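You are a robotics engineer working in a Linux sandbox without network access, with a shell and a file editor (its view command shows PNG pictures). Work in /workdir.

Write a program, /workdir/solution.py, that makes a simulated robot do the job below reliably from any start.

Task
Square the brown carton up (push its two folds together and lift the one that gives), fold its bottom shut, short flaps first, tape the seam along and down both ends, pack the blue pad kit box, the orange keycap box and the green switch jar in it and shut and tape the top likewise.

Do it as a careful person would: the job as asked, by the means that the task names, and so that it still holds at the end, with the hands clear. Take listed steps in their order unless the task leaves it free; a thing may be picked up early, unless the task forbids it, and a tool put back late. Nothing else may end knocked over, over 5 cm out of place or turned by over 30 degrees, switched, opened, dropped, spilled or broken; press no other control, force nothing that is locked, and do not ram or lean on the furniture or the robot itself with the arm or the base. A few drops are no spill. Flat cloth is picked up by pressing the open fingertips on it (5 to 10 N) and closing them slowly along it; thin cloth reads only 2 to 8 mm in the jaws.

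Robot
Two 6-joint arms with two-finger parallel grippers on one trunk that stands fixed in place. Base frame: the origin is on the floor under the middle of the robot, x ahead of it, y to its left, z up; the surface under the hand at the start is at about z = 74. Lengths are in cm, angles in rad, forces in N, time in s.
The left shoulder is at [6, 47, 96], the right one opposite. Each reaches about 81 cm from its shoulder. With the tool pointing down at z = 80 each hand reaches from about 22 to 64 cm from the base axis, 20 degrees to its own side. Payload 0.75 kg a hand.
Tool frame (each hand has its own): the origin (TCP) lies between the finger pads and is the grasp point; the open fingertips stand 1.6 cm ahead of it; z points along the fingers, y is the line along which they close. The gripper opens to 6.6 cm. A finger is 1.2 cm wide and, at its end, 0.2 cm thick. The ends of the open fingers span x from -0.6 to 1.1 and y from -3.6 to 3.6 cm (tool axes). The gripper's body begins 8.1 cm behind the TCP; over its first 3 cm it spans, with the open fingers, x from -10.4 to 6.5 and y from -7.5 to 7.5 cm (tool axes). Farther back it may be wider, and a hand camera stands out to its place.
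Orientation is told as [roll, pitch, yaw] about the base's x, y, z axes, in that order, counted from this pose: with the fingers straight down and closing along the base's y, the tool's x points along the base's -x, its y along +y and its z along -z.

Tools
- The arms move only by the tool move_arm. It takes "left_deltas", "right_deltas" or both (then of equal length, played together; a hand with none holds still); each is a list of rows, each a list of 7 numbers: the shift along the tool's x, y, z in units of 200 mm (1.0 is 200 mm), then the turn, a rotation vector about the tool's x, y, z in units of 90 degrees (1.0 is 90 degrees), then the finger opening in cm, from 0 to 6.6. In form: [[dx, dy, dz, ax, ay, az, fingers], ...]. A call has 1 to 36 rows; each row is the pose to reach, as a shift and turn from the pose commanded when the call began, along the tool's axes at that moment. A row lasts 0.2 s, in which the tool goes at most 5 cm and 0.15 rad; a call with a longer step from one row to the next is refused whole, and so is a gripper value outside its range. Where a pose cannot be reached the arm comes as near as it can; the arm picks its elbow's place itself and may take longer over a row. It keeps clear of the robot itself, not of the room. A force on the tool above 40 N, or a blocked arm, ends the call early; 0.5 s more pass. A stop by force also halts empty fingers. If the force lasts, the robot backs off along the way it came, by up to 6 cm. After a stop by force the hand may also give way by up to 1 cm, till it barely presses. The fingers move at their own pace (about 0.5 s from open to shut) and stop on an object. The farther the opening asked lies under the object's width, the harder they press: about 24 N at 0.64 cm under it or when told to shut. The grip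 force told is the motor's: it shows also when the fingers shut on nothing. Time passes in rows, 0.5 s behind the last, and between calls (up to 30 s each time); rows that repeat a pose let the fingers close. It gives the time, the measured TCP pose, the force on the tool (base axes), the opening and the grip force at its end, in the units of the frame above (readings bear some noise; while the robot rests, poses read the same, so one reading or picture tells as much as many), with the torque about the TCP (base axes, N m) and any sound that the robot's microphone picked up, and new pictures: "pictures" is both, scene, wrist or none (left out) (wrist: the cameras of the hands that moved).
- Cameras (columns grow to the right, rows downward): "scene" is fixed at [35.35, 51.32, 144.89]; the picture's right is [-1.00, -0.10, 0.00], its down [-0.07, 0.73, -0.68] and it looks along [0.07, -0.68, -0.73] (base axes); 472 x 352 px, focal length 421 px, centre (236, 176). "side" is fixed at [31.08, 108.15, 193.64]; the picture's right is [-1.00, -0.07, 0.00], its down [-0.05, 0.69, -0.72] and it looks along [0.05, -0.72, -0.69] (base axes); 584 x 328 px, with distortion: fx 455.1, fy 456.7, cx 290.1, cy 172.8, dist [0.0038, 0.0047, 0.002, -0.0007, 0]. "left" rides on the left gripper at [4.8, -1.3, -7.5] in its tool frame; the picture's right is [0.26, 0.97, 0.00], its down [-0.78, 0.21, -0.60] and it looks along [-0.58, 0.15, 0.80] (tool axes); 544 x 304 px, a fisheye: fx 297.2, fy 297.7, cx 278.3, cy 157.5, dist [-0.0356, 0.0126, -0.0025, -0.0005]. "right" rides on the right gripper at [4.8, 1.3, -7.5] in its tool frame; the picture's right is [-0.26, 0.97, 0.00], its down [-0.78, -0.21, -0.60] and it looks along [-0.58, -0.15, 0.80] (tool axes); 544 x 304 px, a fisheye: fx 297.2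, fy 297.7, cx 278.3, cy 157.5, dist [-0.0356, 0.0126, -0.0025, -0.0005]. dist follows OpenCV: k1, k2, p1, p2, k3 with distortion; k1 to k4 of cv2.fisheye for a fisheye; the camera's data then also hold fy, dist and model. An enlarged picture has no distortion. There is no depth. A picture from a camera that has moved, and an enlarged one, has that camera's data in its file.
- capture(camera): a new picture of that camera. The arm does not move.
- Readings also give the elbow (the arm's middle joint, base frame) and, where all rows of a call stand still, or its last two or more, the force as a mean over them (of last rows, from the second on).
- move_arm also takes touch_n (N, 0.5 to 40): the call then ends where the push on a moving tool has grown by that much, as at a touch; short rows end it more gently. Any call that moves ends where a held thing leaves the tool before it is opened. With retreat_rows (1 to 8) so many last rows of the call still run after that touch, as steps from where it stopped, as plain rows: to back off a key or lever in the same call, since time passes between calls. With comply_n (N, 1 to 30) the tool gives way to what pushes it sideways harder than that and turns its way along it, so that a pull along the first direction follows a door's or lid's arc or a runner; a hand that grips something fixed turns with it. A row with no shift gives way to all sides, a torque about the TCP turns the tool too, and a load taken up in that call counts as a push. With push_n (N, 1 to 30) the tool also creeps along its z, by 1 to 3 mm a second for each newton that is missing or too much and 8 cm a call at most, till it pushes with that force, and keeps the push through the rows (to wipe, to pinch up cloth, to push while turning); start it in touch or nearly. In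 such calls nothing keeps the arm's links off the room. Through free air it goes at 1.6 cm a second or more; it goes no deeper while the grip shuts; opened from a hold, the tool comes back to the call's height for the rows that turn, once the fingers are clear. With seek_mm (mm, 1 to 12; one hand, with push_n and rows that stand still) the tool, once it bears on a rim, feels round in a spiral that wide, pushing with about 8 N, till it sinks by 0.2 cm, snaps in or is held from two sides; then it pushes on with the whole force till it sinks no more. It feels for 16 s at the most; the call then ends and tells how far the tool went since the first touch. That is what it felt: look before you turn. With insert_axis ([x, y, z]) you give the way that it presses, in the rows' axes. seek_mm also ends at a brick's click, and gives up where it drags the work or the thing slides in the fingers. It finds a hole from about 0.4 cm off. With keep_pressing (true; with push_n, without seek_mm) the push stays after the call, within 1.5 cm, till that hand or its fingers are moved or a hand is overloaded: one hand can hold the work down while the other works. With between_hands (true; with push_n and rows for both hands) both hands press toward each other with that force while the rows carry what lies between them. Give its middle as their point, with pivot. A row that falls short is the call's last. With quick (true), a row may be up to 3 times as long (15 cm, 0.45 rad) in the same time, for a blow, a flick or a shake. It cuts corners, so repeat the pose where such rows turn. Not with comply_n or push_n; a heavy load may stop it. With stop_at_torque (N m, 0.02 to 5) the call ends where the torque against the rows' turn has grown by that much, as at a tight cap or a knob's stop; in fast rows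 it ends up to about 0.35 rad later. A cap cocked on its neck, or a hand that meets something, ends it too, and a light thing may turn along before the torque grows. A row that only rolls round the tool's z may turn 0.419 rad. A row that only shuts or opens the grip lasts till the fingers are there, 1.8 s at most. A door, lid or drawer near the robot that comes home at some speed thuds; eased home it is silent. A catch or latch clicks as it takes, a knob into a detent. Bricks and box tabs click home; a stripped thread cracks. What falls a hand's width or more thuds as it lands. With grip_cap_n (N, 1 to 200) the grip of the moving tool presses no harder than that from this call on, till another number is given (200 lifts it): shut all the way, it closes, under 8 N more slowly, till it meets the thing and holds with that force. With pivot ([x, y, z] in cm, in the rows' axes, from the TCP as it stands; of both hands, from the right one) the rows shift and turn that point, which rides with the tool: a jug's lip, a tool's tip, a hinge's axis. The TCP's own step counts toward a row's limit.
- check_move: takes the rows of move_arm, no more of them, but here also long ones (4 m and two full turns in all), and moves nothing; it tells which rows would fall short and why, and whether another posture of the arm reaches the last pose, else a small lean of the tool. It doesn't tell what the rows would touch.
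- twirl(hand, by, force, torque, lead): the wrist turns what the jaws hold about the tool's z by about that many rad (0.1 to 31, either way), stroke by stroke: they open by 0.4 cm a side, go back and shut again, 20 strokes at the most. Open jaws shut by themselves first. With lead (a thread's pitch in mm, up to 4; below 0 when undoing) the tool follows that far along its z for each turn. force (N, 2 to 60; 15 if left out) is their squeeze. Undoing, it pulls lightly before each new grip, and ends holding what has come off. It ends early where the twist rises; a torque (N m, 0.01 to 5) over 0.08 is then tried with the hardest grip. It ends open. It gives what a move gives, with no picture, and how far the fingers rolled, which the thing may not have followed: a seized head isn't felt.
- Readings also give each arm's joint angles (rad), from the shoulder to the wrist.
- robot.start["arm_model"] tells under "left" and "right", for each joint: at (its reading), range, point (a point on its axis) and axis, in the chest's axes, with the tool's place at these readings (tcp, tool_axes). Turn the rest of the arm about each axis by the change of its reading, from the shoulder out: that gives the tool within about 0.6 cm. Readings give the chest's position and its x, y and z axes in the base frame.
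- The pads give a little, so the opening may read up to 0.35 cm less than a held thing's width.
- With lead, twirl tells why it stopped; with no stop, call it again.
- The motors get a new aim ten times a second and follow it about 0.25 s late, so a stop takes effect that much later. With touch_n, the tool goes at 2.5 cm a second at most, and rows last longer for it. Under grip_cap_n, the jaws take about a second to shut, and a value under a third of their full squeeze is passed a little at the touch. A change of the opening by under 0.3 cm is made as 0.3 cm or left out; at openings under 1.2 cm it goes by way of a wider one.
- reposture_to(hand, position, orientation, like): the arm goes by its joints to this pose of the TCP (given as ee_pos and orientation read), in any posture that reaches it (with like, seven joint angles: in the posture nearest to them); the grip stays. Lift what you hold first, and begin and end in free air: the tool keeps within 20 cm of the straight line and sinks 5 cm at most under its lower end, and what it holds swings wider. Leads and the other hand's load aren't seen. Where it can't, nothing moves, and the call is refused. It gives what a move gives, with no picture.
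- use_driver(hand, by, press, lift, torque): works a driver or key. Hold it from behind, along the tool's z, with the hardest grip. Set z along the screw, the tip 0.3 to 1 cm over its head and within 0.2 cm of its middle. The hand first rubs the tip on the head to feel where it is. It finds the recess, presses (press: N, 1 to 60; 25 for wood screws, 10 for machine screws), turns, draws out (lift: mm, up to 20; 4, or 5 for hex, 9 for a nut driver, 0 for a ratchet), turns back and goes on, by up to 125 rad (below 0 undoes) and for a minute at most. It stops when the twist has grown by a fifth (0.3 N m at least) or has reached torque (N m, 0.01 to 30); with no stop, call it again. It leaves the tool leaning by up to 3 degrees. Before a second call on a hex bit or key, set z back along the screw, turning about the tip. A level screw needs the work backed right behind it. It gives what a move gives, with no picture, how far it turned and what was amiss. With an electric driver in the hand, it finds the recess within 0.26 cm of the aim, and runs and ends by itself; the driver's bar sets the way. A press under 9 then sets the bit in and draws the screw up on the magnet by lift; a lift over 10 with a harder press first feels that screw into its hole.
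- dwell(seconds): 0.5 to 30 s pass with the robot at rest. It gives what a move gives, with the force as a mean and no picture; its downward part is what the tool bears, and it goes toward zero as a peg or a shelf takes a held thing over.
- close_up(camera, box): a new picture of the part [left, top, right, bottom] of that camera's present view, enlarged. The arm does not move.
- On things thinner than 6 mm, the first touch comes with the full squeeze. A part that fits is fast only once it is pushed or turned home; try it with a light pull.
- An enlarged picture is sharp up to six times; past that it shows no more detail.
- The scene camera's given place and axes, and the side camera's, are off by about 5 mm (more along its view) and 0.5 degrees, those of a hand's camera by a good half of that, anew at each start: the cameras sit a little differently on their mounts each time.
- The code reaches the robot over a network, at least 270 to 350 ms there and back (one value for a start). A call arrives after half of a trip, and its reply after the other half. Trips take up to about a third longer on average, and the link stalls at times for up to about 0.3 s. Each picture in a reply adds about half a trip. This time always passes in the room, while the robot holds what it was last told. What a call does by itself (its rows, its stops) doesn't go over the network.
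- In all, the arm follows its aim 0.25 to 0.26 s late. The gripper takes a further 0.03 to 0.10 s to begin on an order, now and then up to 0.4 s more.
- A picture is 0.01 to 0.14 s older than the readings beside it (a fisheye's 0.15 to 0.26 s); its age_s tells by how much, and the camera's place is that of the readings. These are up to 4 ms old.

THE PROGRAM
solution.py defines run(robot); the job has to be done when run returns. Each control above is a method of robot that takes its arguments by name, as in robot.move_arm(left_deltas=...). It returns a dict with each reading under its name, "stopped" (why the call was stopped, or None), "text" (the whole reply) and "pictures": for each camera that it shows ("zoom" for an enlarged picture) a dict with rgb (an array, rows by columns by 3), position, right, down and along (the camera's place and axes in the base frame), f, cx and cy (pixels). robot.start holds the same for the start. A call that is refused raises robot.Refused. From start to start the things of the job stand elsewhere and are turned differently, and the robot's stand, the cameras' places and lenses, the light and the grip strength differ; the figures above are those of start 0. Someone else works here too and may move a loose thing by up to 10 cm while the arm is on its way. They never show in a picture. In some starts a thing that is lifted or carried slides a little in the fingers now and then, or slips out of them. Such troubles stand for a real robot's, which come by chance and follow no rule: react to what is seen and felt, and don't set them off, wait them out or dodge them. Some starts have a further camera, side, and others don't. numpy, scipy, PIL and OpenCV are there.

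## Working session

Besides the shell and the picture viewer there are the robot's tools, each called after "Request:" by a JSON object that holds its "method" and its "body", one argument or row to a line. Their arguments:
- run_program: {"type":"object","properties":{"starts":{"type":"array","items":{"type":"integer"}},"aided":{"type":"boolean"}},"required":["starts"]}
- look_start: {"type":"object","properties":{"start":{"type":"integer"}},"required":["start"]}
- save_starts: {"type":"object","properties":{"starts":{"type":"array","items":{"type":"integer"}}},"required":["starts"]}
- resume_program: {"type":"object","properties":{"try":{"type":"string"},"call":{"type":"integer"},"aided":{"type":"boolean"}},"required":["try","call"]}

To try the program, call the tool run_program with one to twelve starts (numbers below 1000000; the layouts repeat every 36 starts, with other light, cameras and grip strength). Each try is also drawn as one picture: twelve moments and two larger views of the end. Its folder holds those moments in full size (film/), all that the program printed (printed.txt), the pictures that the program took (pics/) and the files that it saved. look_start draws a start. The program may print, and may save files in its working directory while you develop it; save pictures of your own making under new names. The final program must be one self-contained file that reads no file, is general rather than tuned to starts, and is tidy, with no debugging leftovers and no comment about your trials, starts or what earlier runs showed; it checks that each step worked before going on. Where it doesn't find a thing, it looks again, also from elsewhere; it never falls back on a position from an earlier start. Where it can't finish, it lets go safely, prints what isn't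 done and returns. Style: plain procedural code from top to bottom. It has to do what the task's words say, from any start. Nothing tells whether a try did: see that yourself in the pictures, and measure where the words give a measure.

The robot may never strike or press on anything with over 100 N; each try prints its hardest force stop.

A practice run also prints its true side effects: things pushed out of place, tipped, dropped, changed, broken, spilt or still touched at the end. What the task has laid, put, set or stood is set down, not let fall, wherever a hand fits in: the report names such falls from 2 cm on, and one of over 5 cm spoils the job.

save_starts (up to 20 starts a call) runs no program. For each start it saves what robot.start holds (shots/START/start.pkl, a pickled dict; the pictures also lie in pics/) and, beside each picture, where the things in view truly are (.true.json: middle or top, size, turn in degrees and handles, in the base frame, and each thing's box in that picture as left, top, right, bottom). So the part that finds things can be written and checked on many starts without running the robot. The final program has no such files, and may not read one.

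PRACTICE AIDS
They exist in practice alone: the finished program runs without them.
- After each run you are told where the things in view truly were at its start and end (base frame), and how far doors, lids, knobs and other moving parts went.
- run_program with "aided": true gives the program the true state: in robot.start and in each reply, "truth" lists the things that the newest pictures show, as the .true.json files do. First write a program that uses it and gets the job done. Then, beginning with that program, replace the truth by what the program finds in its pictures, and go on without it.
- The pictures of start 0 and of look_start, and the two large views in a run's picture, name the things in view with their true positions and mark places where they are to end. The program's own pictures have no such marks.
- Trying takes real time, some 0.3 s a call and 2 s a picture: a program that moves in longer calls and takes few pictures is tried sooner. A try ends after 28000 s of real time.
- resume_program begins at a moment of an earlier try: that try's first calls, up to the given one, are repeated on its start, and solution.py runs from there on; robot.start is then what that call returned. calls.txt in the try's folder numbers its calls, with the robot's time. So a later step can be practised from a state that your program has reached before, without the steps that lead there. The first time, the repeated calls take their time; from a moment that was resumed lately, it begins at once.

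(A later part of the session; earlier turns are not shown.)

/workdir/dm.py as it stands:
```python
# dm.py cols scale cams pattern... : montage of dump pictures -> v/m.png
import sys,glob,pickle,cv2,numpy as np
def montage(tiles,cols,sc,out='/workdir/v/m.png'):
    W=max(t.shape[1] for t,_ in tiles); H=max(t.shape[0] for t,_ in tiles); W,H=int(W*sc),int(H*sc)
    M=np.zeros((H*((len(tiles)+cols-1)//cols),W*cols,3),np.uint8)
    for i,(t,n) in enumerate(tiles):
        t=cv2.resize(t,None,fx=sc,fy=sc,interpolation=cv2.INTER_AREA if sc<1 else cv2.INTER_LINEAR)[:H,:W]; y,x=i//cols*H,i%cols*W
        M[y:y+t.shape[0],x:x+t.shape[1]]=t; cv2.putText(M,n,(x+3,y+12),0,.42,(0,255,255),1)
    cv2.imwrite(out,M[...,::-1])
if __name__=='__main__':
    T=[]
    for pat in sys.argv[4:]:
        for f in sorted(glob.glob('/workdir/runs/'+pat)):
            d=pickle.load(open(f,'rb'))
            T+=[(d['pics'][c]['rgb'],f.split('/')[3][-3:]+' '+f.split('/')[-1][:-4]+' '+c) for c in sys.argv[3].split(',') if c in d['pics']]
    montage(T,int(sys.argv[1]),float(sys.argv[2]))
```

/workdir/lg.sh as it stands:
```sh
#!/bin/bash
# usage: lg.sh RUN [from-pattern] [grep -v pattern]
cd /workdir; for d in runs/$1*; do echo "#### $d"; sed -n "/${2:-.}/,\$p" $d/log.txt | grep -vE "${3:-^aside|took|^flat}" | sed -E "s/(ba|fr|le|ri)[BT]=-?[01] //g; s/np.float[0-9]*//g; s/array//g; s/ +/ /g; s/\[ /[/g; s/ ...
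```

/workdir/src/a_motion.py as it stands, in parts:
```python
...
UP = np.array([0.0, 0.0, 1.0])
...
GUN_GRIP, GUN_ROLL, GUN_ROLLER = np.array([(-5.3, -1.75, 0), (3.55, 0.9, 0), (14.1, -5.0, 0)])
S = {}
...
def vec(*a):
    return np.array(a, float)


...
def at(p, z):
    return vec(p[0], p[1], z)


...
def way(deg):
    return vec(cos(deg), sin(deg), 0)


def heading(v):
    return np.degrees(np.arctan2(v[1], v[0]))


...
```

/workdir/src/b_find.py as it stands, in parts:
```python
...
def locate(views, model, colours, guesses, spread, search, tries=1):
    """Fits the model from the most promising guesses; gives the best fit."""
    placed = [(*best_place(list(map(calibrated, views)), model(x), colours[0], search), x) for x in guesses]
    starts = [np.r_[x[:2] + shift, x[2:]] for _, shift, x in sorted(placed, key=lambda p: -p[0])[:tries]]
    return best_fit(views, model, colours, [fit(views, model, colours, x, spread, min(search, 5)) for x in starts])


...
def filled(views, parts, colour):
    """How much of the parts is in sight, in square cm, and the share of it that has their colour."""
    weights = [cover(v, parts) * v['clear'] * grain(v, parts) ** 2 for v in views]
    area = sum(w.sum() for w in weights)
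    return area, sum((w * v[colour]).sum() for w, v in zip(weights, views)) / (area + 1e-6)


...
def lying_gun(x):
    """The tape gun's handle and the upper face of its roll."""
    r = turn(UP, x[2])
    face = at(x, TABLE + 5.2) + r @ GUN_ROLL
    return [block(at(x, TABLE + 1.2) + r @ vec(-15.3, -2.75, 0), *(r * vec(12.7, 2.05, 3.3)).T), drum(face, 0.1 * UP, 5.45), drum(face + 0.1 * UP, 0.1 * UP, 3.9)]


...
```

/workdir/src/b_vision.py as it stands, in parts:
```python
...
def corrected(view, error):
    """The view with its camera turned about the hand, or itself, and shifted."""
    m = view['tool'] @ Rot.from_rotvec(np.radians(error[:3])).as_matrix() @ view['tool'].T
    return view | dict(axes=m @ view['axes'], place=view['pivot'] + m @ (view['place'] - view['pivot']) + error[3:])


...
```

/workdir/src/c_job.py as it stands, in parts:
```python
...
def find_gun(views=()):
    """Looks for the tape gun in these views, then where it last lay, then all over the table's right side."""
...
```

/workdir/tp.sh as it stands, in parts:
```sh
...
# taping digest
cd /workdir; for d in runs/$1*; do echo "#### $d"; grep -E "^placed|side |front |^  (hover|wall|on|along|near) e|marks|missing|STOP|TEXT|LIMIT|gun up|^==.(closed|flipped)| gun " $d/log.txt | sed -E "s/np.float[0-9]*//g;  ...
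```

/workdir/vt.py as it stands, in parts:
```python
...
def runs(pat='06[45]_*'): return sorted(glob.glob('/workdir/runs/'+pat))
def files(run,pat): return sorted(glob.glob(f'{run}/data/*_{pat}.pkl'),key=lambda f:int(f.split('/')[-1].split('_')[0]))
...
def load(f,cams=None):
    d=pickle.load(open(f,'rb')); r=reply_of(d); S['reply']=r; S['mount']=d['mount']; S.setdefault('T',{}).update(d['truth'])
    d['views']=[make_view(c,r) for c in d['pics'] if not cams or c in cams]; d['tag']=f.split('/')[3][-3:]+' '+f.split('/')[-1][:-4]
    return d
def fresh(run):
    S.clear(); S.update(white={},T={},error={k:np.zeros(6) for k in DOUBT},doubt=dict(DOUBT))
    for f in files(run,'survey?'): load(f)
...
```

View /workdir/v/m.png

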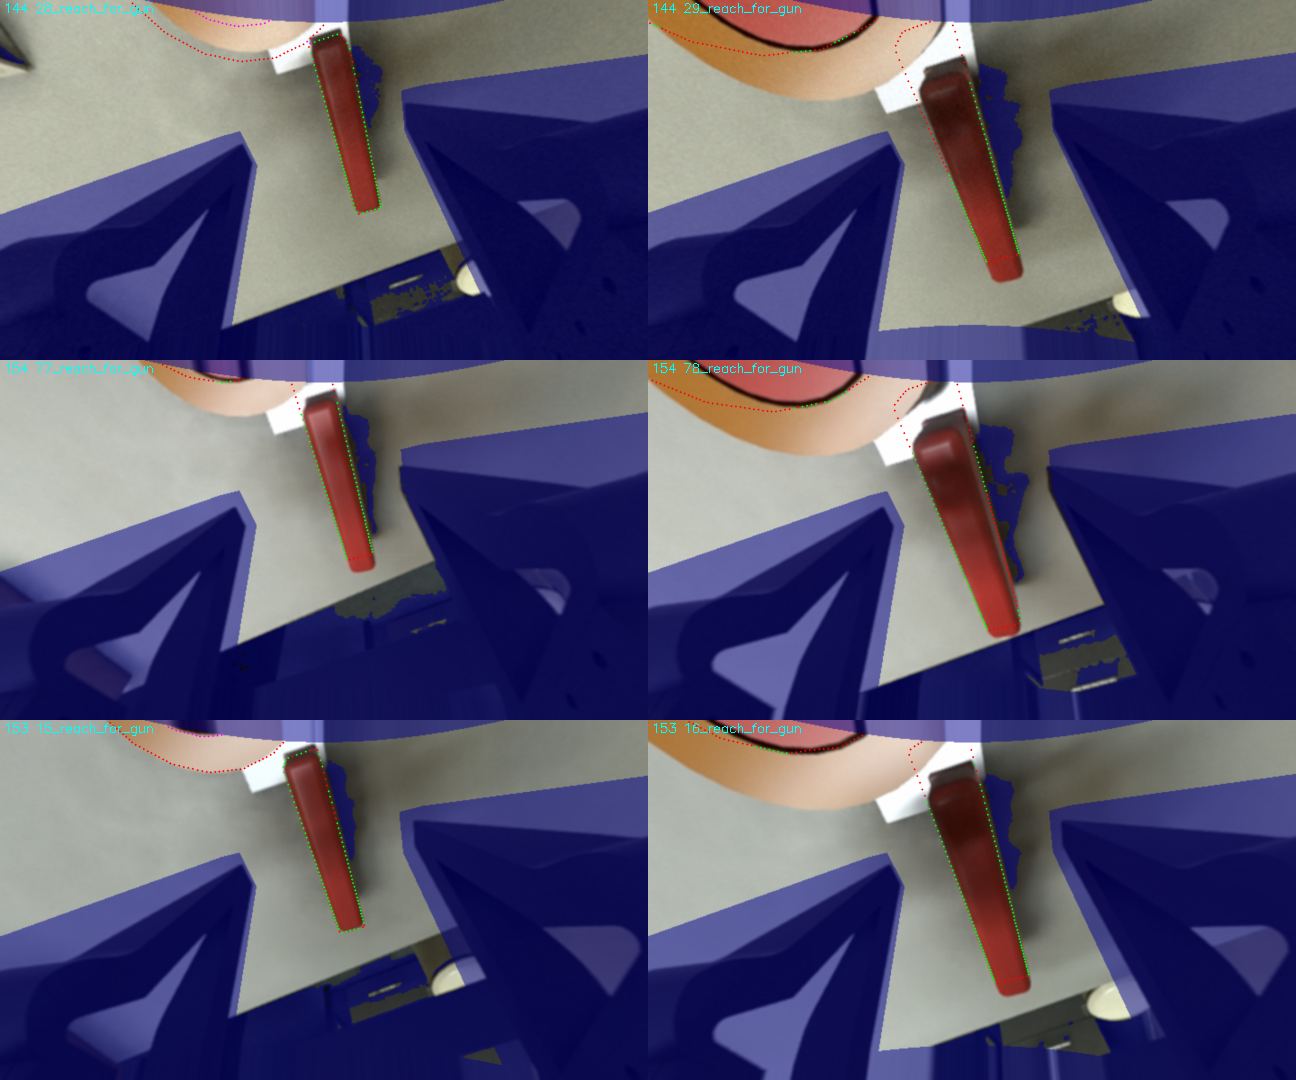

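```bash
cd /workdir; export OMP_NUM_THREADS=1 OPENBLAS_NUM_THREADS=1; cat > t33.py <<'E'
from vt import *
def log(*a): print(*a)
T=[]
def handle(x): return lying_gun(x)[:1]
for run in runs('074_*')+runs('069_*'):
    fresh(run); out=[]
    for f in files(run,'reach_for_gun')[:6]:
        d=pickle.load(open(f,'rb')); S.update({k:d['S'][k] for k in ('white','error','doubt')})
        d=load(f); a=d['args']; v=d['views'][0]
        guess=np.r_[a['c'][:2],heading(a['nose'])]
        x, share, errors = locate([v], handle, ['red'], [guess], vec(20, 20, 20), 3)
        area, full = filled([corrected(v, errors[0])], handle(x), 'red')
        g=d['truth'].get('red tape gun')
        if not g: continue
        n=way(g['yaw']); e=at(x,0)+GUN_GRIP[0]*way(x[2])-at(g['centre'],0)-GUN_GRIP[0]*n
        out.append(f"{a['height']}:{e@n:.1f},{e@np.cross(UP,n):.1f},{x[2]-g['yaw']:.0f} s{share:.2f} f{full:.2f}")
    print(run[-3:],' | '.join(out))
E
python3 t33.py
```

```text
144 10:-1.3,-0.2,1 s0.94 f0.94 | 4:-0.9,0.1,1 s0.89 f0.92 | 10:-1.3,-0.2,1 s0.93 f0.94 | 4:-0.9,0.1,1 s0.89 f0.92 | 10:-1.3,-0.2,1 s0.96 f0.94 | 4:-0.9,0.0,1 s0.92 f0.92
145 10:-0.7,-0.7,2 s0.94 f0.96 | 4:-0.4,-0.3,2 s0.87 f0.93
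146 10:-0.4,0.6,-1 s0.90 f0.95 | 4:-0.1,0.3,-1 s0.87 f0.93
147 10:-0.8,-0.7,3 s0.97 f0.96 | 4:-0.4,-0.2,3 s0.90 f0.95 | 10:-0.8,-0.6,3 s0.94 f0.96 | 4:-0.5,-0.1,2 s0.85 f0.94 | 10:-0.8,-0.6,3 s0.95 f0.96 | 4:-0.6,-0.1,2 s0.84 f0.95
149 10:-0.1,1.4,-3 s0.90 f0.95 | 4:0.8,0.4,-3 s0.95 f0.97 | 10:0.4,1.2,-3 s0.91 f0.95 | 4:0.8,0.5,-3 s0.95 f0.97 | 10:0.3,1.1,-3 s0.90 f0.94 | 4:0.8,0.4,-3 s0.94 f0.97
150 10:0.3,0.1,-0 s0.96 f0.95 | 4:0.0,0.3,-0 s0.91 f0.95
151 10:0.2,0.3,-1 s0.95 f0.96 | 4:0.3,-0.1,-1 s0.92 f0.96
152 10:0.5,0.3,-1 s1.00 f0.94 | 4:0.5,-0.1,-1 s0.97 f0.94 | 10:0.8,0.3,-1 s0.99 f0.95 | 4:0.6,-0.1,-2 s0.89 f0.92 | 10:0.6,0.3,-1 s1.00 f0.94 | 4:0.5,-0.2,-1 s0.90 f0.92
153 10:-0.2,-0.0,-1 s0.87 f0.95 | 4:-0.3,-0.1,-1 s0.92 f0.95 | 10:-0.2,0.0,-0 s0.92 f0.95 | 4:-0.2,-0.1,-0 s0.91 f0.95 | 10:-0.2,-0.0,0 s0.89 f0.95 | 4:-0.2,-0.1,0 s0.91 f0.95
154 10:-0.9,-0.3,2 s0.97 f0.97 | 4:-0.5,0.1,1 s0.87 f0.93 | 10:-0.8,-0.3,1 s0.92 f0.95 | 4:-0.6,0.1,1 s0.89 f0.95 | 10:-0.8,-0.3,2 s0.91 f0.96 | 4:-0.5,0.1,2 s0.86 f0.94
155 10:-0.1,0.5,-1 s0.91 f0.93 | 4:-0.4,0.2,-2 s0.91 f0.96 | 10:-0.0,0.6,-2 s0.95 f0.94 | 4:0.3,0.1,-2 s0.87 f0.90 | 10:0.0,0.5,-1 s0.88 f0.92 | 4:0.3,0.1,-1 s0.86 f0.89
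157 10:-0.0,0.6,-0 s0.93 f0.92 | 4:0.4,0.2,-1 s0.89 f0.88 | 10:-0.0,0.7,-0 s0.89 f0.92 | 4:0.4,0.3,-1 s0.88 f0.88 | 10:0.0,0.7,-1 s0.92 f0.92 | 4:0.4,0.3,-1 s0.89 f0.89
112 10:0.8,-0.1,1 s0.95 f0.94 | 4:0.0,0.1,1 s0.91 f0.94 | 10:1.4,-0.2,1 s0.98 f0.95 | 4:0.1,0.0,1 s0.90 f0.93 | 10:1.4,-0.1,0 s0.97 f0.94 | 4:0.1,0.1,1 s0.90 f0.93
113 10:-0.0,1.2,-4 s0.96 f0.93 | 4:0.5,0.4,-4 s0.89 f0.89 | 10:0.0,1.0,-3 s0.88 f0.92 | 4:0.5,0.4,-4 s0.89 f0.89 | 10:-0.1,1.2,-4 s0.95 f0.93 | 4:0.5,0.4,-4 s0.90 f0.89
117 10:-0.5,0.5,-1 s0.81 f0.87 | 4:0.1,0.2,-1 s0.71 f0.84 | 10:-0.6,0.2,-1 s0.92 f0.93 | 4:-0.3,0.1,-1 s0.85 f0.91 | 10:-0.4,0.2,-1 s0.86 f0.93 | 4:-0.2,0.2,-1 s0.85 f0.91
118 10:-0.7,-0.6,1 s0.95 f0.96 | 4:-0.4,-0.2,1 s0.89 f0.94 | 10:-0.6,-0.7,1 s0.89 f0.97 | 4:-0.5,-0.3,1 s0.89 f0.94 | 10:-0.4,-0.7,1 s0.89 f0.97 | 4:-0.4,-0.2,1 s0.88 f0.95
119 10:0.5,0.8,-1 s0.92 f0.92 | 4:0.7,0.3,-1 s0.87 f0.89 | 10:0.6,0.8,-1 s0.95 f0.95 | 4:0.7,0.4,-2 s0.89 f0.89 | 10:0.6,0.9,-2 s0.87 f0.91 | 4:0.0,0.4,-2 s0.90 f0.96
120 10:0.3,0.7,-2 s0.92 f0.92 | 4:0.6,0.1,-2 s0.90 f0.89 | 10:0.3,0.7,-2 s0.90 f0.94 | 4:0.6,0.2,-2 s0.87 f0.89 | 10:0.5,0.6,-2 s0.91 f0.92 | 4:0.6,0.1,-2 s0.88 f0.89
```

```bash
cd /workdir; ./lg.sh 074_start146 '== longs' | tail -42; ./lg.sh 074_start150 '== longs' | tail -32
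```

```text
 in l p=[30 -1.3 78.8] err=[0 0.3 -0.9] F=[8 -13 -7] o=5.36 g=9.7
 down l p=[30.1 -1.5 78.5] err=[0.1 0 0.2] F=[-1 4 4] o=5.34 g=9.9
 #37 standing [35.8 -1.6 -13.8 92.5 0 1.1 -33.9 -33.5] share 0.85
 err [-0.2 0.1 0.1 5 0 1.1 0.9 1.2] w [0 0 1]
 left ['blue', 'oran', 'gree'] {'blue': (([-6.5, 0.1, 2.6]), 2), 'oran': (([7.7, 24.7, 1.3]), 16), 'gree': (([13.3, 31.8, 2.3]), -72)}
 inside blue [7.8 26.2 0 ]
== packed call 618 t=986
 #38 orang (([48.4, 21.1]), 92, 4.8) err [-0.8 0.6] 0
 #39 orang (([48.7, 21.2]), 91, 4.8) err [-0.5 0.7] -1
 #40 orang (([48.8, 20.9]), 91, 4.8) err [-0.4 0.4] -1
 in l p=[41.2 -4.2 79.8] err=[0.1 0 1 ] F=[-7 10 2] o=4.67 g=9.9
 down l p=[41.2 -4.6 79 ] err=[0.1 -0.4 1.6] F=[-3 4 5] o=4.67 g=9.9
 #41 standing [36 -1.1 -11.9 92.7 -1.9 -1.1 -31 -33.5] share 0.87
 err [-0.1 0.1 -0.3 5.2 -1.9 0.3 3.8 1.2] w [0 0 1]
 left ['oran', 'gree'] {'blue': (([-6.6, 0 , 2.6]), 2), 'oran': (([6.6, -0.5, 2 ]), 2), 'gree': (([14.4, 30.8, 2.3]), -74)}
 inside oran [30.4 18.9 19.5]
== packed call 663 t=1049
 #42 green (([55.4, 26.8]), 0, 5.0) err [-1 0.7] 0
 #43 green (([55.7, 25.9]), 0, 5.0) err [-0.7 -0.2] 0
 #44 green (([55.8, 25.8]), 0, 5.0) err [-0.6 -0.3] 0
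 in l p=[35.7 -3.3 80.2] err=[0.2 0 0.3] F=[0 0 3] o=4.88 g=9.8
 down l p=[35.8 -3.3 78.6] err=[0.2 0 0.1] F=[-1 0 3] o=4.88 g=9.6
 #45 standing [36 -1.2 -11.8 92.7 -1.9 -1 -33.5 -33.5] share 0.87
 err [-0.1 0.1 -0.3 5.2 -1.9 0.4 1.3 1.2] w [0 0 1]
 left ['gree'] {'blue': (([-6.7, 0 , 2.6]), 2), 'oran': (([6.5, -0.5, 2 ]), 2), 'gree': (([0.3, -2 , 2.6]), 27)}
 inside gree [17.2 18.3 16.5]
== packed call 706 t=1109
 #46 standing [35.6 -1 -12.6 92.5 73.7 80.3 -31.3 -33.5] share 0.90
 err [-0.5 0.2 0.1 5 -1.4 -2.4 3.5 1.2] w [0 0 1]
== shorts call 739 t=1156
 #47 standing [35.4 -0.8 -10.4 90.7 77.5 81.9 41.9 49.7] share 0.83
 err [-0.4 0.2 0 1.1 -9.4 -5.5 -1 -3 ] w [0 0 1]
== longs call 779 t=1214
placed? [-3.6 1.7] 7
 press l p=[29.2 5.1 85.9] err=[-0.1 -0.6 1.3] F=[0 -1 18] o=0.0 g=25.5
 press r p=[42 -7.1 85.9] err=[0.1 0.6 1.4] F=[-4 -4 14] o=0.0 g=25.4
 dragged l p=[32.4 3.4 85.9] err=[-1.3 -1.3 1.3] F=[-11 7 13] o=0.0 g=25.8
 dragged r p=[44.9 -9.1 85.9] err=[0.2 1.1 1.4] F=[-7 -2 7] o=0.0 g=25.3
 #48 standing [38.8 -2.7 -14.7 90.5 78.4 82.9 49.7 50.5] share 0.87
 err [-0.4 0.1 0.3 0.9 -9 -4.5 -2.4 -2.6] w [0 0 1]
placed? [-0.2 -0.2] 2
END ['the tape gun is not found, and the steps after that are not done']
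 #43 green (([60.8, 19.4]), 0, 5.0) err [0.5 0.4] 0
 TEXT 675 stopped in row 5 (left hand): the held thing left the tool; the commanded pose is now the measured one
 STOPPED 675 stopped in row 5 (left hand): the held thing left the tool; the commanded pose is now the measured one
 #44 standing [34.7 -1.4 -9.2 90.8 -0.1 0.5 -31.3 -33.6] share 0.72
 err [0 0.2 0 1.3 -0.1 0.5 1 -0.2] w [0 0 1]
 left ['gree'] {'blue': (([-6.1, 0.5, 2.6]), 1), 'oran': (([6.1, -0.1, 2 ]), -1), 'gree': (([22.6, 23.8, 2.3]), 11)}
 inside gree [0 0 0]
 #45 green (([60.8, 18.8]), 0, 5.0) err [0 0.4] 0
 #46 green (([61.3, 18.9]), 0, 5.0) err [0.5 0.5] 0
 #47 green (([61.3, 18.9]), 0, 5.0) err [0.5 0.5] 0
 in l p=[34.5 -3.7 81.1] err=[0.2 -0.1 1.2] F=[2 -1 3] o=4.76 g=9.6
 down l p=[34.5 -3.8 79.8] err=[0.2 -0.2 1.3] F=[1 -1 4] o=4.76 g=9.6
 #48 standing [34.5 -1.5 -9 90.6 0.1 0.4 -32.6 -33 ] share 0.76
 err [-0.1 0 0.2 1.1 0.1 0.4 -0.3 0.4] w [0 0 1]
 left ['gree'] {'blue': (([-6 , 0.5, 2.6]), 1), 'oran': (([6.1, -0.1, 2 ]), -1), 'gree': (([0.3, -1.6, 2.6]), -60)}
 inside gree [17.7 18.1 4.7]
== packed call 726 t=1134
 #49 standing [34.3 -1.6 -8.5 90.4 75.3 80.3 -32.4 -33.3] share 0.71
 err [-0.4 0.1 0.1 0.9 -0.3 -1.3 -0.1 0 ] w [0 0 1]
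== shorts call 759 t=1181
 #50 standing [34.1 -2.2 -5.1 89.2 80.2 83.1 46.8 48.2] share 0.79
 err [-0.3 0.2 0.1 -1.3 -7.2 -4.2 -1.3 -2 ] w [0 0 1]
== longs call 795 t=1235
placed? [-4.9 0.3] 12
 press l p=[27.6 3.1 86.1] err=[0.2 -0.6 1.5] F=[-2 3 19] o=0.0 g=25.5
 press r p=[41.5 -8 85.9] err=[0.4 0.4 1.4] F=[-3 -4 17] o=0.0 g=26.0
 dragged l p=[31.9 2.7 86.1] err=[-1.7 -2 1.5] F=[-11 5 13] o=0.0 g=25.9
 dragged r p=[45.1 -9.3 86 ] err=[0.4 0.8 1.4] F=[-6 -3 8] o=0.0 g=25.9
 #51 standing [38.5 -3.1 -14.8 88.9 80.6 83.5 49.4 50.9] share 0.74
 err [-0.4 -0.1 0.2 -1.6 -7 -4.1 -3.5 -1.8] w [0 0 1]
placed? [-0.5 -0.6] 2
END ['the tape gun is not found, and the steps after that are not done']
```

```bash
cd /workdir; for s in 146 150; do echo "## $s"; sed -n '/gun up/,/== closed/p' runs/074_start$s/log.txt | sed -E "s/np.float[0-9]*//g; s/array//g; s/ +/ /g; s/\[ /[/g" | cut -c1-170; grep -n "taped" runs/074_start$s/log.txt; done; ls runs/074_start146 runs/074_start146/film | head -40
```

```text
## 146
 gun up r p=[38.8 -58.3 93.8] err=[-0.3 0.1 -0.8] F=[-0. 1. -8.] o=2.16 g=32.4
 #25 side 0.93 [15. 1.7 2.6 -4.9 16.6] share 0.60 err [-0.4 2.1 0.2 -5.9 -2.8]
 #26 front [15. -2.1 1.5 5.5 17.9] share 0.34 err [-0.5 -0.2 0.1 0.4 -2.5]
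 #27 front [14.7 0.1 1.6 0.6 17.5] share 0.61 err [-0.6 -0.2 0. 0.4 -2.8]
 hover e=[0. 0.1 -0.2] F=[12. 12. 2.] roller [15.3 -0.2 1.2 0.2 19.8] box [0.4 0.2 -0.5]
== hover call 436 t=657
 TEXT 438 heard: rip
 TEXT 439 heard: rip, rip
 wall e=[1.8 -1. 0.5] F=[14. 6. 1.] roller [12.5 -0.2 -5.7 0.6 14.1] box [0.4 0.2 -0.5]
 TEXT 442 heard: rip, rip
 rips 8.7 1.1 1 2 2
 TEXT 443 heard: rip
 on e=[0.5 -0.2 2.2] F=[6. 3. 5.] roller [11.1 0.3 0.9 -1.8 16.9] box [0.4 0.2 -0.5]
 #28 front [10.1 0.4 1.3 -0.6 13. ] share 0.58 err [-0.7 0. 0.4 1.7 -3.3]
 TEXT 451 heard: rip
 along e=[0.2 -0.3 2.3] F=[6. 6. 7.] roller [4.8 -0.4 1. -1.8 17.2] box [0.4 0.2 -0.5]
 TEXT 455 heard: rip, rip, rip, rip
 along e=[0.2 -0.1 2.2] F=[5. 6. 6.] roller [-8.6 -0.3 1. -2. 15.2] box [0.3 0.3 -0.5]
 TEXT 458 heard: rip
 TEXT 462 heard: rip
 TEXT 463 heard: rip
 wall e=[-1.5 0. 0.6] F=[-6. 1. -0.] roller [-12.8 -0.5 -4.7 -1.9 72.1] box [1. 0.4 0.6]
 rips -8.8 -0.4 1 1 0
 TEXT 468 heard: rip
 TEXT 469 heard: rip
 wall e=[-1.7 0.1 0.6] F=[-6. 2. -0.] roller [-12.7 0.6 -4.9 -1.3 71.5] box [1.2 0.6 1.1]
 TEXT 472 heard: rip
 rips -8.2 0.7 1 1 1
 TEXT 473 heard: rip
 TEXT 474 heard: snap
== taped call 475 t=755
 TEXT 480 heard: thud
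 TEXT 480 stopped in row 3 (right hand): the held thing left the tool; the commanded pose is now the measured one
 STOPPED 480 stopped in row 3 (right hand): the held thing left the tool; the commanded pose is now the measured one
 #28 gun (([39. , -56.9]), -9) err [6.5 -8. ] 9
 #29 standing [35.4 -5. -9.7 87.8 90. 90. 90. 90. ] share 0.89
 err [-0.5 0.1 0.1 -4.7 0. 0. -0.3 -0.2] w [-0. -0. -1.]
 marks 0.76 28 28 29 29 | 90 87 85 85 85 84 83 82 80 78 76 75 73 70 66 62 58 70 84 83 83 83 82 81 | 64 55 48 48
closed: t=810 c=[36. -5.1 86.6] az=170 w=[-0. -0. -1.] baB=90 frB=90 leB=90 leW=88 riB=90 
missing []
== closed call 506 t=810
106:== taped call 475 t=755
126:   still taped? 0.0017249584197998047
## 150
 gun up r p=[48.5 -43.4 93.8] err=[-0.2 -0.2 -0.8] F=[-2. 0. -8.] o=2.16 g=33.2
 #21 side 0.90 [15.1 -0.8 2.4 1. 17.2] share 0.69 err [-0.1 0.9 0.3 -1.8 -0.3]
 #22 front [14.9 -1.4 1.3 2.5 18. ] share 0.41 err [0.1 -0.1 0. 0.2 0.2]
 #23 front [14.9 0. 1.1 -0.9 17.5] share 0.48 err [-0.2 -0.1 -0.1 -0.7 -0.5]
 hover e=[0. -0.4 0.7] F=[-10. -10. -10.] roller [15.2 0. 1.9 0.2 18.7] box [0.3 -0. 0.4]
== hover call 375 t=569
 TEXT 377 heard: rip
 TEXT 378 heard: rip, rip
 wall e=[2.1 -1. 0.4] F=[14. 7. -0.] roller [12.5 0.2 -5.9 1.2 12. ] box [0.2 -0.2 0.4]
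 TEXT 381 heard: rip, rip, rip
 rips 8.7 1.1 1 2 3
 on e=[0.2 -0.3 2.5] F=[5. 4. 7.] roller [9.6 0.2 1. -0.2 12.5] box [0.2 -0.1 0.4]
 #24 front [9.2 0.1 1.1 -0.4 11.6] share 0.61 err [-0.4 -0.1 0.1 -0.2 -0.9]
 TEXT 390 heard: rip, rip
 along e=[0.5 -0.4 2.4] F=[6. 6. 8.] roller [3.6 0.3 1. -1.4 12. ] box [0.2 -0.1 0.4]
 TEXT 394 heard: rip, rip, rip, rip
 along e=[0.4 -0.3 2.5] F=[3. 4. 8.] roller [-9.2 0.8 1.1 -1.8 11.3] box [0.2 -0.3 0.4]
 TEXT 401 heard: rip
 TEXT 402 heard: rip
 wall e=[-2.3 -0.3 0.5] F=[-7. 1. 0.] roller [-12.6 -0.1 -5.2 -0.3 69.7] box [0.8 0.1 1. ]
 TEXT 405 heard: rip
 rips -8.8 -0.4 1 1 1
 TEXT 406 heard: rip
== taped call 408 t=656
 TEXT 409 heard: snap
 TEXT 412 stopped in row 3 (right hand): the held thing left the tool; the commanded pose is now the measured one
 STOPPED 412 stopped in row 3 (right hand): the held thing left the tool; the commanded pose is now the measured one
 #24 gun (([48.7, -42.3]), -10) err [14.5 -9.2] -18
 #25 standing [35.3 -1.5 -13.5 89.3 90. 90. 90. 90. ] share 0.67
 err [-0.5 -0. -0.2 -1.1 0. 0. -0.3 -0.3] w [-0. -0. -1.]
 marks 0.63 21 24 26 26 | 77 77 76 76 77 77 78 74 70 68 65 62 59 56 51 46 41 56 74 75 74 74 74 75 | 82 83 86 83
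closed: t=698 c=[35.8 -1.5 86.6] az=167 w=[-0. -0. -1.] baB=90 frB=90 leB=90 leW=90 riB=90 
missing []
== closed call 437 t=698
88:== taped call 408 t=656
128:   still taped? 0.7455465346574783
147:   still taped? 0.010945498943328857
runs/074_start146:
calls.txt
data
film
film.png
log.txt
pics
printed.txt
s01_closed.png
solution.py
state

runs/074_start146/film:
00_0s.png
01_287s.png
02_569s.png
03_680s.png
04_829s.png
05_915s.png
06_996s.png
07_1069s.png
08_1158s.png
09_1259s.png
10_1276s.png
11_1295s.png
```

```bash
cd /workdir; sed -n '474,484p' runs/074_start146/calls.txt | cut -c1-200; sed -n '407,416p' runs/074_start150/calls.txt | cut -c1-200; python3 - <<'E'
import cv2,numpy as np,pickle,glob
from dm import montage
T=[]
for s in ('146','150'):
    for f in sorted(glob.glob(f'runs/074_start{s}/data/*find_gun.pkl'),key=lambda f:int(f.split('/')[-1].split('_')[0]))[1:3]:
        d=pickle.load(open(f,'rb')); T.append((d['pics']['right']['rgb'],s+f[-16:])); print(d['truth'].get('red tape gun'))
    T.append((cv2.imread(sorted(glob.glob(f'runs/074_start{s}/film/*'))[-1])[...,::-1].copy(),s))
montage(T,3,.8)
E
```

```text
474 752.5 s move_arm
475 755.3 s move_arm
476 757.6 s move_arm
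477 761.4 s move_arm
478 769.6 s move_arm
479 772.9 s move_arm
480 775.0 s move_arm
481 779.8 s move_arm
482 782.1 s move_arm
483 783.6 s move_arm
484 784.0 s capture
407 653.2 s move_arm
408 656.1 s move_arm
409 658.4 s move_arm
410 662.1 s move_arm
411 666.6 s move_arm
412 668.6 s move_arm
413 673.3 s move_arm
414 674.8 s move_arm
415 676.3 s move_arm
416 676.6 s capture
{'name': 'red tape gun', 'centre': [32.5, -48.7, 80.2], 'size': [30.7, 12.5, 5.8], 'yaw': -19.0, 'tilt': 90, 'foot_top_z': [74.0, 86.5], 'handles': [[23.6, -45.6, 82.0]]}
{'name': 'red tape gun', 'centre': [32.5, -48.7, 80.2], 'size': [30.7, 12.5, 5.8], 'yaw': -19.0, 'tilt': 90, 'foot_top_z': [74.0, 86.5], 'handles': [[23.6, -45.6, 82.0]]}
{'name': 'red tape gun', 'centre': [34.2, -34.8, 78.1], 'size': [30.7, 12.5, 5.8], 'yaw': -15.0, 'tilt': 90, 'foot_top_z': [64.3, 91.9], 'handles': [[25.8, -32.6, 74.3]]}
{'name': 'red tape gun', 'centre': [34.2, -34.8, 78.1], 'size': [30.7, 12.5, 5.8], 'yaw': -15.0, 'tilt': 90, 'foot_top_z': [64.3, 91.9], 'handles': [[25.8, -32.6, 74.3]]}
```

View /workdir/v/m.png

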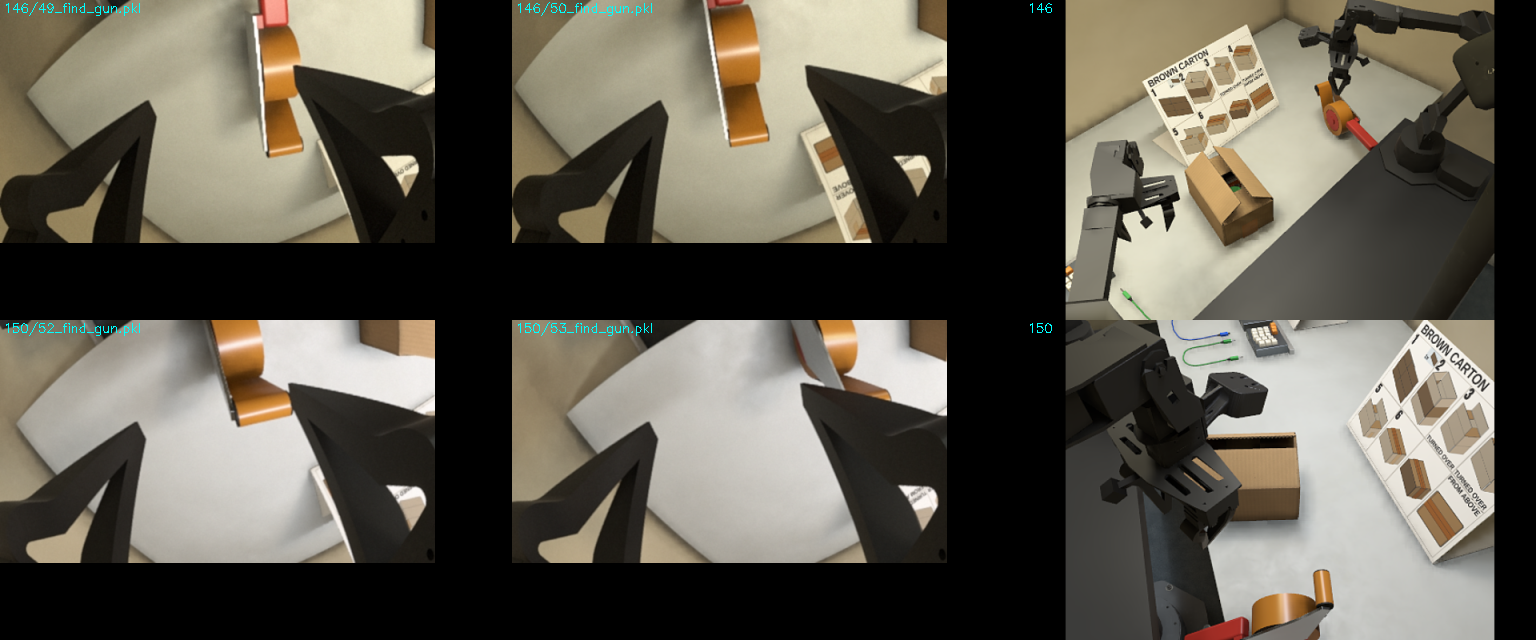

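```bash
cd /workdir; for s in 145 151 150; do echo "## $s"; sed -n '/== closed/,/== flipped/p' runs/074_start$s/log.txt | grep -vE "^ +err|press|dragged" | sed -E "s/np.float[0-9]*//g; s/array//g; s/ +/ /g; s/\[ /[/g; s/(ba|fr|le|ri)B=90 //g; s/-0\. /0 /g; s/\.([] ])/\1/g" | cut -c1-150 | head -42; done
```

```text
## 145
== closed call 821 t=1321
placed? [15.6 1.6] 122
 LIMIT 821 left ['far'] [35.7 -2.7 107.9] [1.02, 0.66, 0.55, 0.03, 1.59, 1.18] 59.6
 LIMIT 821 right ['far'] [41.6 -1.5 108.1] [0.9, 0.64, 0.58, 0.03, 1.57, 1.22] 59.5
 TEXT 822 left hand out of reach, approached as far as the arm can: row 12 (row 12: the arm would meet the other arm; short by 1.2 cm and 0.052 rad)
 LIMIT 822 left ['far'] [39.4 -0.6 107.3] [0.96, 0.67, 0.55, 0.01, 1.58, 1.22] 59.7
 LIMIT 822 right ['far'] [44 -4 110.2] [0.84, 0.61, 0.57, 0.01, 1.58, 1.22] 59.5
 TEXT 823 left hand out of reach, approached as far as the arm can: row 3 (row 3: the arm would meet the other arm; short by 0.4 cm and 0.017 rad)
 STOPPED 823 stopped in row 4 (left hand): the arm was blocked (hand on the other arm); the commanded pose is now the measu
 LIMIT 823 left ['far'] [45.7 0.4 104.4] [0.87, 0.83, 0.36, -0.01, 1.58, 1.36] 60.4
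 LIMIT 823 right ['far'] [49.5 -4.6 107.3] [0.77, 0.84, 0.23, -0.01, 1.65, 1.35] 60.6
 TEXT 824 left hand out of reach, approached as far as the arm can: row 2 (row 2: the arm is stretched; short by 0.6 cm and 0.0 rad)
 LIMIT 824 left ['far'] [46.7 0.4 103.8] [0.86, 0.92, 0.21, -0.01, 1.64, 1.37] 60.6
 LIMIT 824 right ['far'] [50.6 -4 106.5] [0.77, 0.85, 0.26, -0.01, 1.59, 1.37] 60.5
 LIMIT 825 left ['far'] [46.7 0.4 103.3] [0.86, 0.85, 0.36, -0.01, 1.56, 1.37] 60.4
 LIMIT 825 right ['far'] [50.6 -4 106 ] [0.77, 0.8, 0.38, -0.01, 1.52, 1.37] 60.3
 LIMIT 826 left ['far'] [46.7 0.4 103.1] [0.86, 0.84, 0.4, -0.01, 1.53, 1.37] 60.3
 LIMIT 826 right ['far'] [50.6 -4 105.7] [0.77, 0.78, 0.42, -0.01, 1.5, 1.37] 60.2
 LIMIT 827 left ['far'] [46.7 0.4 102.8] [0.86, 0.82, 0.43, -0.01, 1.51, 1.37] 60.2
 LIMIT 827 right ['far'] [50.6 -4 105.5] [0.77, 0.77, 0.45, -0.01, 1.48, 1.37] 60.1
 LIMIT 828 left ['far'] [46.7 0.4 102.6] [0.86, 0.81, 0.46, -0.01, 1.5, 1.37] 60.1
 LIMIT 828 right ['far'] [50.6 -4 105.2] [0.77, 0.76, 0.48, -0.01, 1.46, 1.37] 60.0
 LIMIT 829 left ['far'] [46.7 0.4 102.3] [0.86, 0.8, 0.48, -0.01, 1.48, 1.37] 60.0
 LIMIT 829 right ['far'] [50.6 -4 105 ] [0.77, 0.75, 0.51, -0.01, 1.44, 1.37] 59.9
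 LIMIT 830 left ['far'] [46.7 0.4 102.1] [0.86, 0.8, 0.51, -0.01, 1.46, 1.37] 59.9
 LIMIT 830 right ['far'] [50.6 -4 104.7] [0.77, 0.74, 0.53, -0.01, 1.43, 1.37] 59.7
 LIMIT 831 left ['far'] [46.7 0.4 101.8] [0.86, 0.79, 0.53, -0.01, 1.45, 1.37] 59.8
 LIMIT 831 right ['far'] [50.6 -4 104.5] [0.77, 0.74, 0.55, -0.01, 1.41, 1.37] 59.6
 LIMIT 832 left ['far'] [46.7 0.4 101.6] [0.86, 0.78, 0.55, -0.01, 1.44, 1.37] 59.7
 LIMIT 832 right ['far'] [50.6 -4 104.2] [0.77, 0.73, 0.57, -0.01, 1.4, 1.37] 59.5
 LIMIT 833 left ['far'] [46.7 0.4 101.3] [0.86, 0.78, 0.56, -0.01, 1.42, 1.37] 59.6
 LIMIT 833 right ['far'] [50.6 -4 104 ] [0.77, 0.73, 0.59, -0.01, 1.39, 1.37] 59.4
 LIMIT 834 left ['far'] [46.7 0.4 101.1] [0.86, 0.77, 0.58, -0.01, 1.41, 1.37] 59.5
 LIMIT 835 left ['far'] [46.7 0.4 100.8] [0.86, 0.77, 0.6, -0.01, 1.4, 1.38] 59.4
 LIMIT 838 left ['far'] [46.5 -0.5 100.3] [0.87, 0.8, 0.56, -0.01, 1.41, 1.4] 59.6
 LIMIT 838 right ['far'] [50.7 -3.5 103 ] [0.78, 0.74, 0.59, -0.01, 1.37, 1.39] 59.4
 TEXT 839 left hand out of reach, approached as far as the arm can: row 4 (row 4: the arm is stretched; short by 0.6 cm and 0.0 rad)
 TEXT 839 right hand out of reach, approached as far as the arm can: row 4 (row 4: the arm is stretched; short by 0.3 cm and 0.0 rad)
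 LIMIT 839 left ['far'] [48.9 0 100.4] [0.84, 0.98, 0.22, -0.03, 1.56, 1.45] 60.6
 LIMIT 839 right ['far'] [52.8 -4.6 103.8] [0.74, 0.91, 0.23, -0.02, 1.56, 1.41] 60.6
 LIMIT 840 left ['far'] [49 0.1 100.3] [0.84, 0.96, 0.26, -0.03, 1.54, 1.45] 60.6
 LIMIT 840 right ['far'] [52.7 -4.7 102.9] [0.74, 0.94, 0.21, -0.02, 1.58, 1.41] 60.6
## 151
== closed call 450 t=761
placed? [-1.6 4 ] 2
 #30 standing [34.9 -6.2 -13.3 88.4 90 90 90 90 ] share 0.88
placed? [-0.1 -0.2] 1
 squeeze l p=[39.7 4 84.2] err=[2.5 2.2 -0.2] F=[-7 23 8] o=2.23 g=1.1
 squeeze r p=[35 -16.2 84.3] err=[1.7 -1.9 0 ] F=[-8 -22 4] o=2.23 g=0.2
squeeze: t=823 c=[38.3 -6.9 86.6] az=167 w=[0 0 -1] leW=88 
 turned l p=[38.8 8 85.1] err=[3 2.6 -0.6] F=[6 13 1] o=2.1 g=0.0
 turned r p=[33.6 -12 85.9] err=[1.1 -1.2 0.1] F=[-1 -13 5] o=2.23 g=1.0
turned: t=836 c=[40.8 -3.8 88.3] az=168 w=[-0.1 0.1 -1 ] leW=88 
 STOPPED 491 stopped in row 6 (left hand): the force on the tool passed its limit at 40 N (the readings are from after the 
 #31 standing [39.6 -3.1 -11 87.9 0.3 -56.6 -1.7 -2.1] share 0.76
 still taped? 0.833567813038826
 #32 standing [39.1 -3 -11.2 88.4 90 90 90 90 ] share 0.88
placed? [4.1 3 ] 3
 #33 standing [34.9 -6.3 -13.8 87.9 90 90 90 90 ] share 0.87
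placed? [-0.1 -0.3] 0
 squeeze l p=[40 4 84.3] err=[2.7 2.4 -0.1] F=[-5 23 8] o=2.15 g=0.3
 squeeze r p=[34.5 -15.9 84.3] err=[1.2 -1.5 0.1] F=[-8 -22 9] o=2.33 g=1.3
squeeze: t=925 c=[38.2 -6.9 86.6] az=165 w=[0 0 -1] leW=88 
 turned l p=[39 8.1 85.2] err=[3.2 2.7 -0.5] F=[6 14 2] o=2.08 g=0.1
 turned r p=[33.3 -11.9 85.7] err=[0.9 -1.1 -0.2] F=[-1 -14 6] o=2.25 g=0.2
turned: t=938 c=[40.7 -3.9 88.4] az=168 w=[-0.1 0.1 -1 ] leW=88 
 STOPPED 549 stopped in row 6 (left hand): the force on the tool passed its limit at 40 N (the readings are from after the 
 #34 standing [39.6 -3.1 -12 87.9 0.6 -56.2 -1.5 -1.9] share 0.77
 still taped? 0.8216945677995682
 #35 standing [39.1 -3 -12.1 88.4 90 90 90 90 ] share 0.88
placed? [4.1 3 ] 2
 #36 standing [34.8 -6.2 -13.7 88.4 90 90 90 90 ] share 0.89
placed? [-0.2 -0.2] 0
 squeeze l p=[39.8 4.1 84.5] err=[2.6 2.4 0.1] F=[-6 24 8] o=2.17 g=0.6
 squeeze r p=[34.7 -15.9 84.3] err=[1.5 -1.7 0 ] F=[-9 -22 8] o=2.3 g=0.8
squeeze: t=1028 c=[38.2 -6.9 86.6] az=166 w=[0 0 -1] leW=88 
 turned l p=[38.8 8 85.5] err=[3 2.6 -0.3] F=[7 15 1] o=2.08 g=0.0
 turned r p=[33.6 -12 85.8] err=[1.1 -1.2 0 ] F=[-1 -14 6] o=2.27 g=0.8
turned: t=1040 c=[40.8 -3.9 88.3] az=168 w=[-0.1 0.1 -1 ] leW=88 
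 #37 standing [39.4 -3.3 -9.3 88 0 -57.3 -2 -1.8] share 0.76
 still taped? 0.8357038199901581
 #38 standing [38.9 -3.2 -9.7 88.3 90 90 90 90 ] share 0.88
END ['the carton is not turned over, and the steps after that are not done']
## 150
== closed call 437 t=698
placed? [-0.7 4 ] 2
 #27 standing [36.1 -5.7 -14.8 89.8 90 90 90 90 ] share 0.74
placed? [0.1 -0.2] 1
 STOPPED 467 stopped in row 6 (right hand): the force on the tool passed its limit at 44 N (the readings are from after the
 STOPPED 468 stopped in row 11 (right hand): the force on the tool passed its limit at 40 N (the readings are from after th
 squeeze l p=[39.3 4.3 87.3] err=[0 0 0] F=[2 -2 -3] o=2.23 g=0.0
 squeeze r p=[36 -15.5 92 ] err=[0 0 0] F=[2 2 -1] o=2.23 g=0.1
squeeze: t=755 c=[36.6 -5.5 86.6] az=166 w=[0 0 -1] baT=2 leW=90 
 STOPPED 471 stopped in row 5 (right hand): the force on the tool passed its limit at 44 N (the readings are from after the
 turned l p=[40.4 4.4 87.2] err=[0 0 0] F=[6 -2 -4] o=2.23 g=0.1
 turned r p=[37 -15.2 92 ] err=[0 0 0] F=[2 2 1] o=2.23 g=0.2
turned: t=758 c=[37.6 -5.4 86.6] az=164 w=[0 0 -1] baT=2 leW=90 
 LIMIT 473 left [5] [38 5.1 83.2] [0.55, 0.93, 1.68, 1.85, 1.41, -3.04] 44.7
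 LIMIT 473 right [5] [34.6 -12.3 85.2] [0.55, 0.77, 2.24, 2.31, 1.55, -3.01] 31.5
 TEXT 474 left hand out of reach, approached as far as the arm can: row 25 (row 25: joint 6 at its end (1 is at the shoulder); short by 0.2 cm and 0.0
 TEXT 474 right hand out of reach, approached as far as the arm can: row 25 (row 25: joint 6 at its end (1 is at the shoulder); short by 0.6 cm and 0.
 STOPPED 474 stopped in row 25 (right hand): the arm was blocked (hand on something outside); the commanded pose is now the
 LIMIT 474 right [5] [35.3 -12.6 87.4] [0.54, 0.73, 2.25, 2.32, 1.58, -3.02] 31.4
 LIMIT 474 left [5] [39.8 6.7 83.8] [0.5, 0.92, 1.68, 1.85, 1.42, -3.05] 44.6
 TEXT 475 right hand out of reach, approached as far as the arm can: row 1 (row 1: joint 6 at its end (1 is at the shoulder); short by 0.6 cm and 0.03
 LIMIT 475 left [5] [39.7 6.7 83.9] [0.5, 0.92, 1.69, 1.85, 1.42, -3.04] 44.5
 LIMIT 475 right [5] [35.2 -12.6 87.3] [0.54, 0.73, 2.25, 2.31, 1.58, -3.06] 31.4
 #28 standing [37.4 -3.1 -12.6 89.1 0.6 -2.4 -0.7 -1.6] share 0.77
 still taped? 0.7455465346574783
 #29 standing [37.3 -3.4 -12.5 88.4 90 90 90 90 ] share 0.78
placed? [1.3 2.1] 3
 #30 standing [36 -5.8 -15.7 89.8 90 90 90 90 ] share 0.70
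placed? [0 -0.3] 0
 squeeze l p=[40.6 3.9 84.6] err=[2.1 1.9 0.1] F=[-4 16 5] o=2.21 g=0.5
 squeeze r p=[34.7 -14.8 84.2] err=[0.6 -1 -0.1] F=[-7 -16 7] o=2.16 g=0.0
squeeze: t=841 c=[37.8 -5.8 86.6] az=162 w=[0 0 -1] baT=2 leW=90 
 turned l p=[39.3 7.2 86 ] err=[2.4 1.9 0.2] F=[5 8 3] o=2.21 g=0.9
 turned r p=[33.3 -11.6 85.1] err=[0 -0.8 -0.8] F=[-6 -13 5] o=2.23 g=1.4
turned: t=854 c=[35 -2.2 82.4] az=-13 w=[0 0 1] leW=90 
 #31 standing [34.5 -2.2 -11.9 90.8 0.3 -0.1 -0.5 2.4] share 0.76
 still taped? 0.010945498943328857
placed? [-1.5 0.3] 3
== flipped call 544 t=874
```

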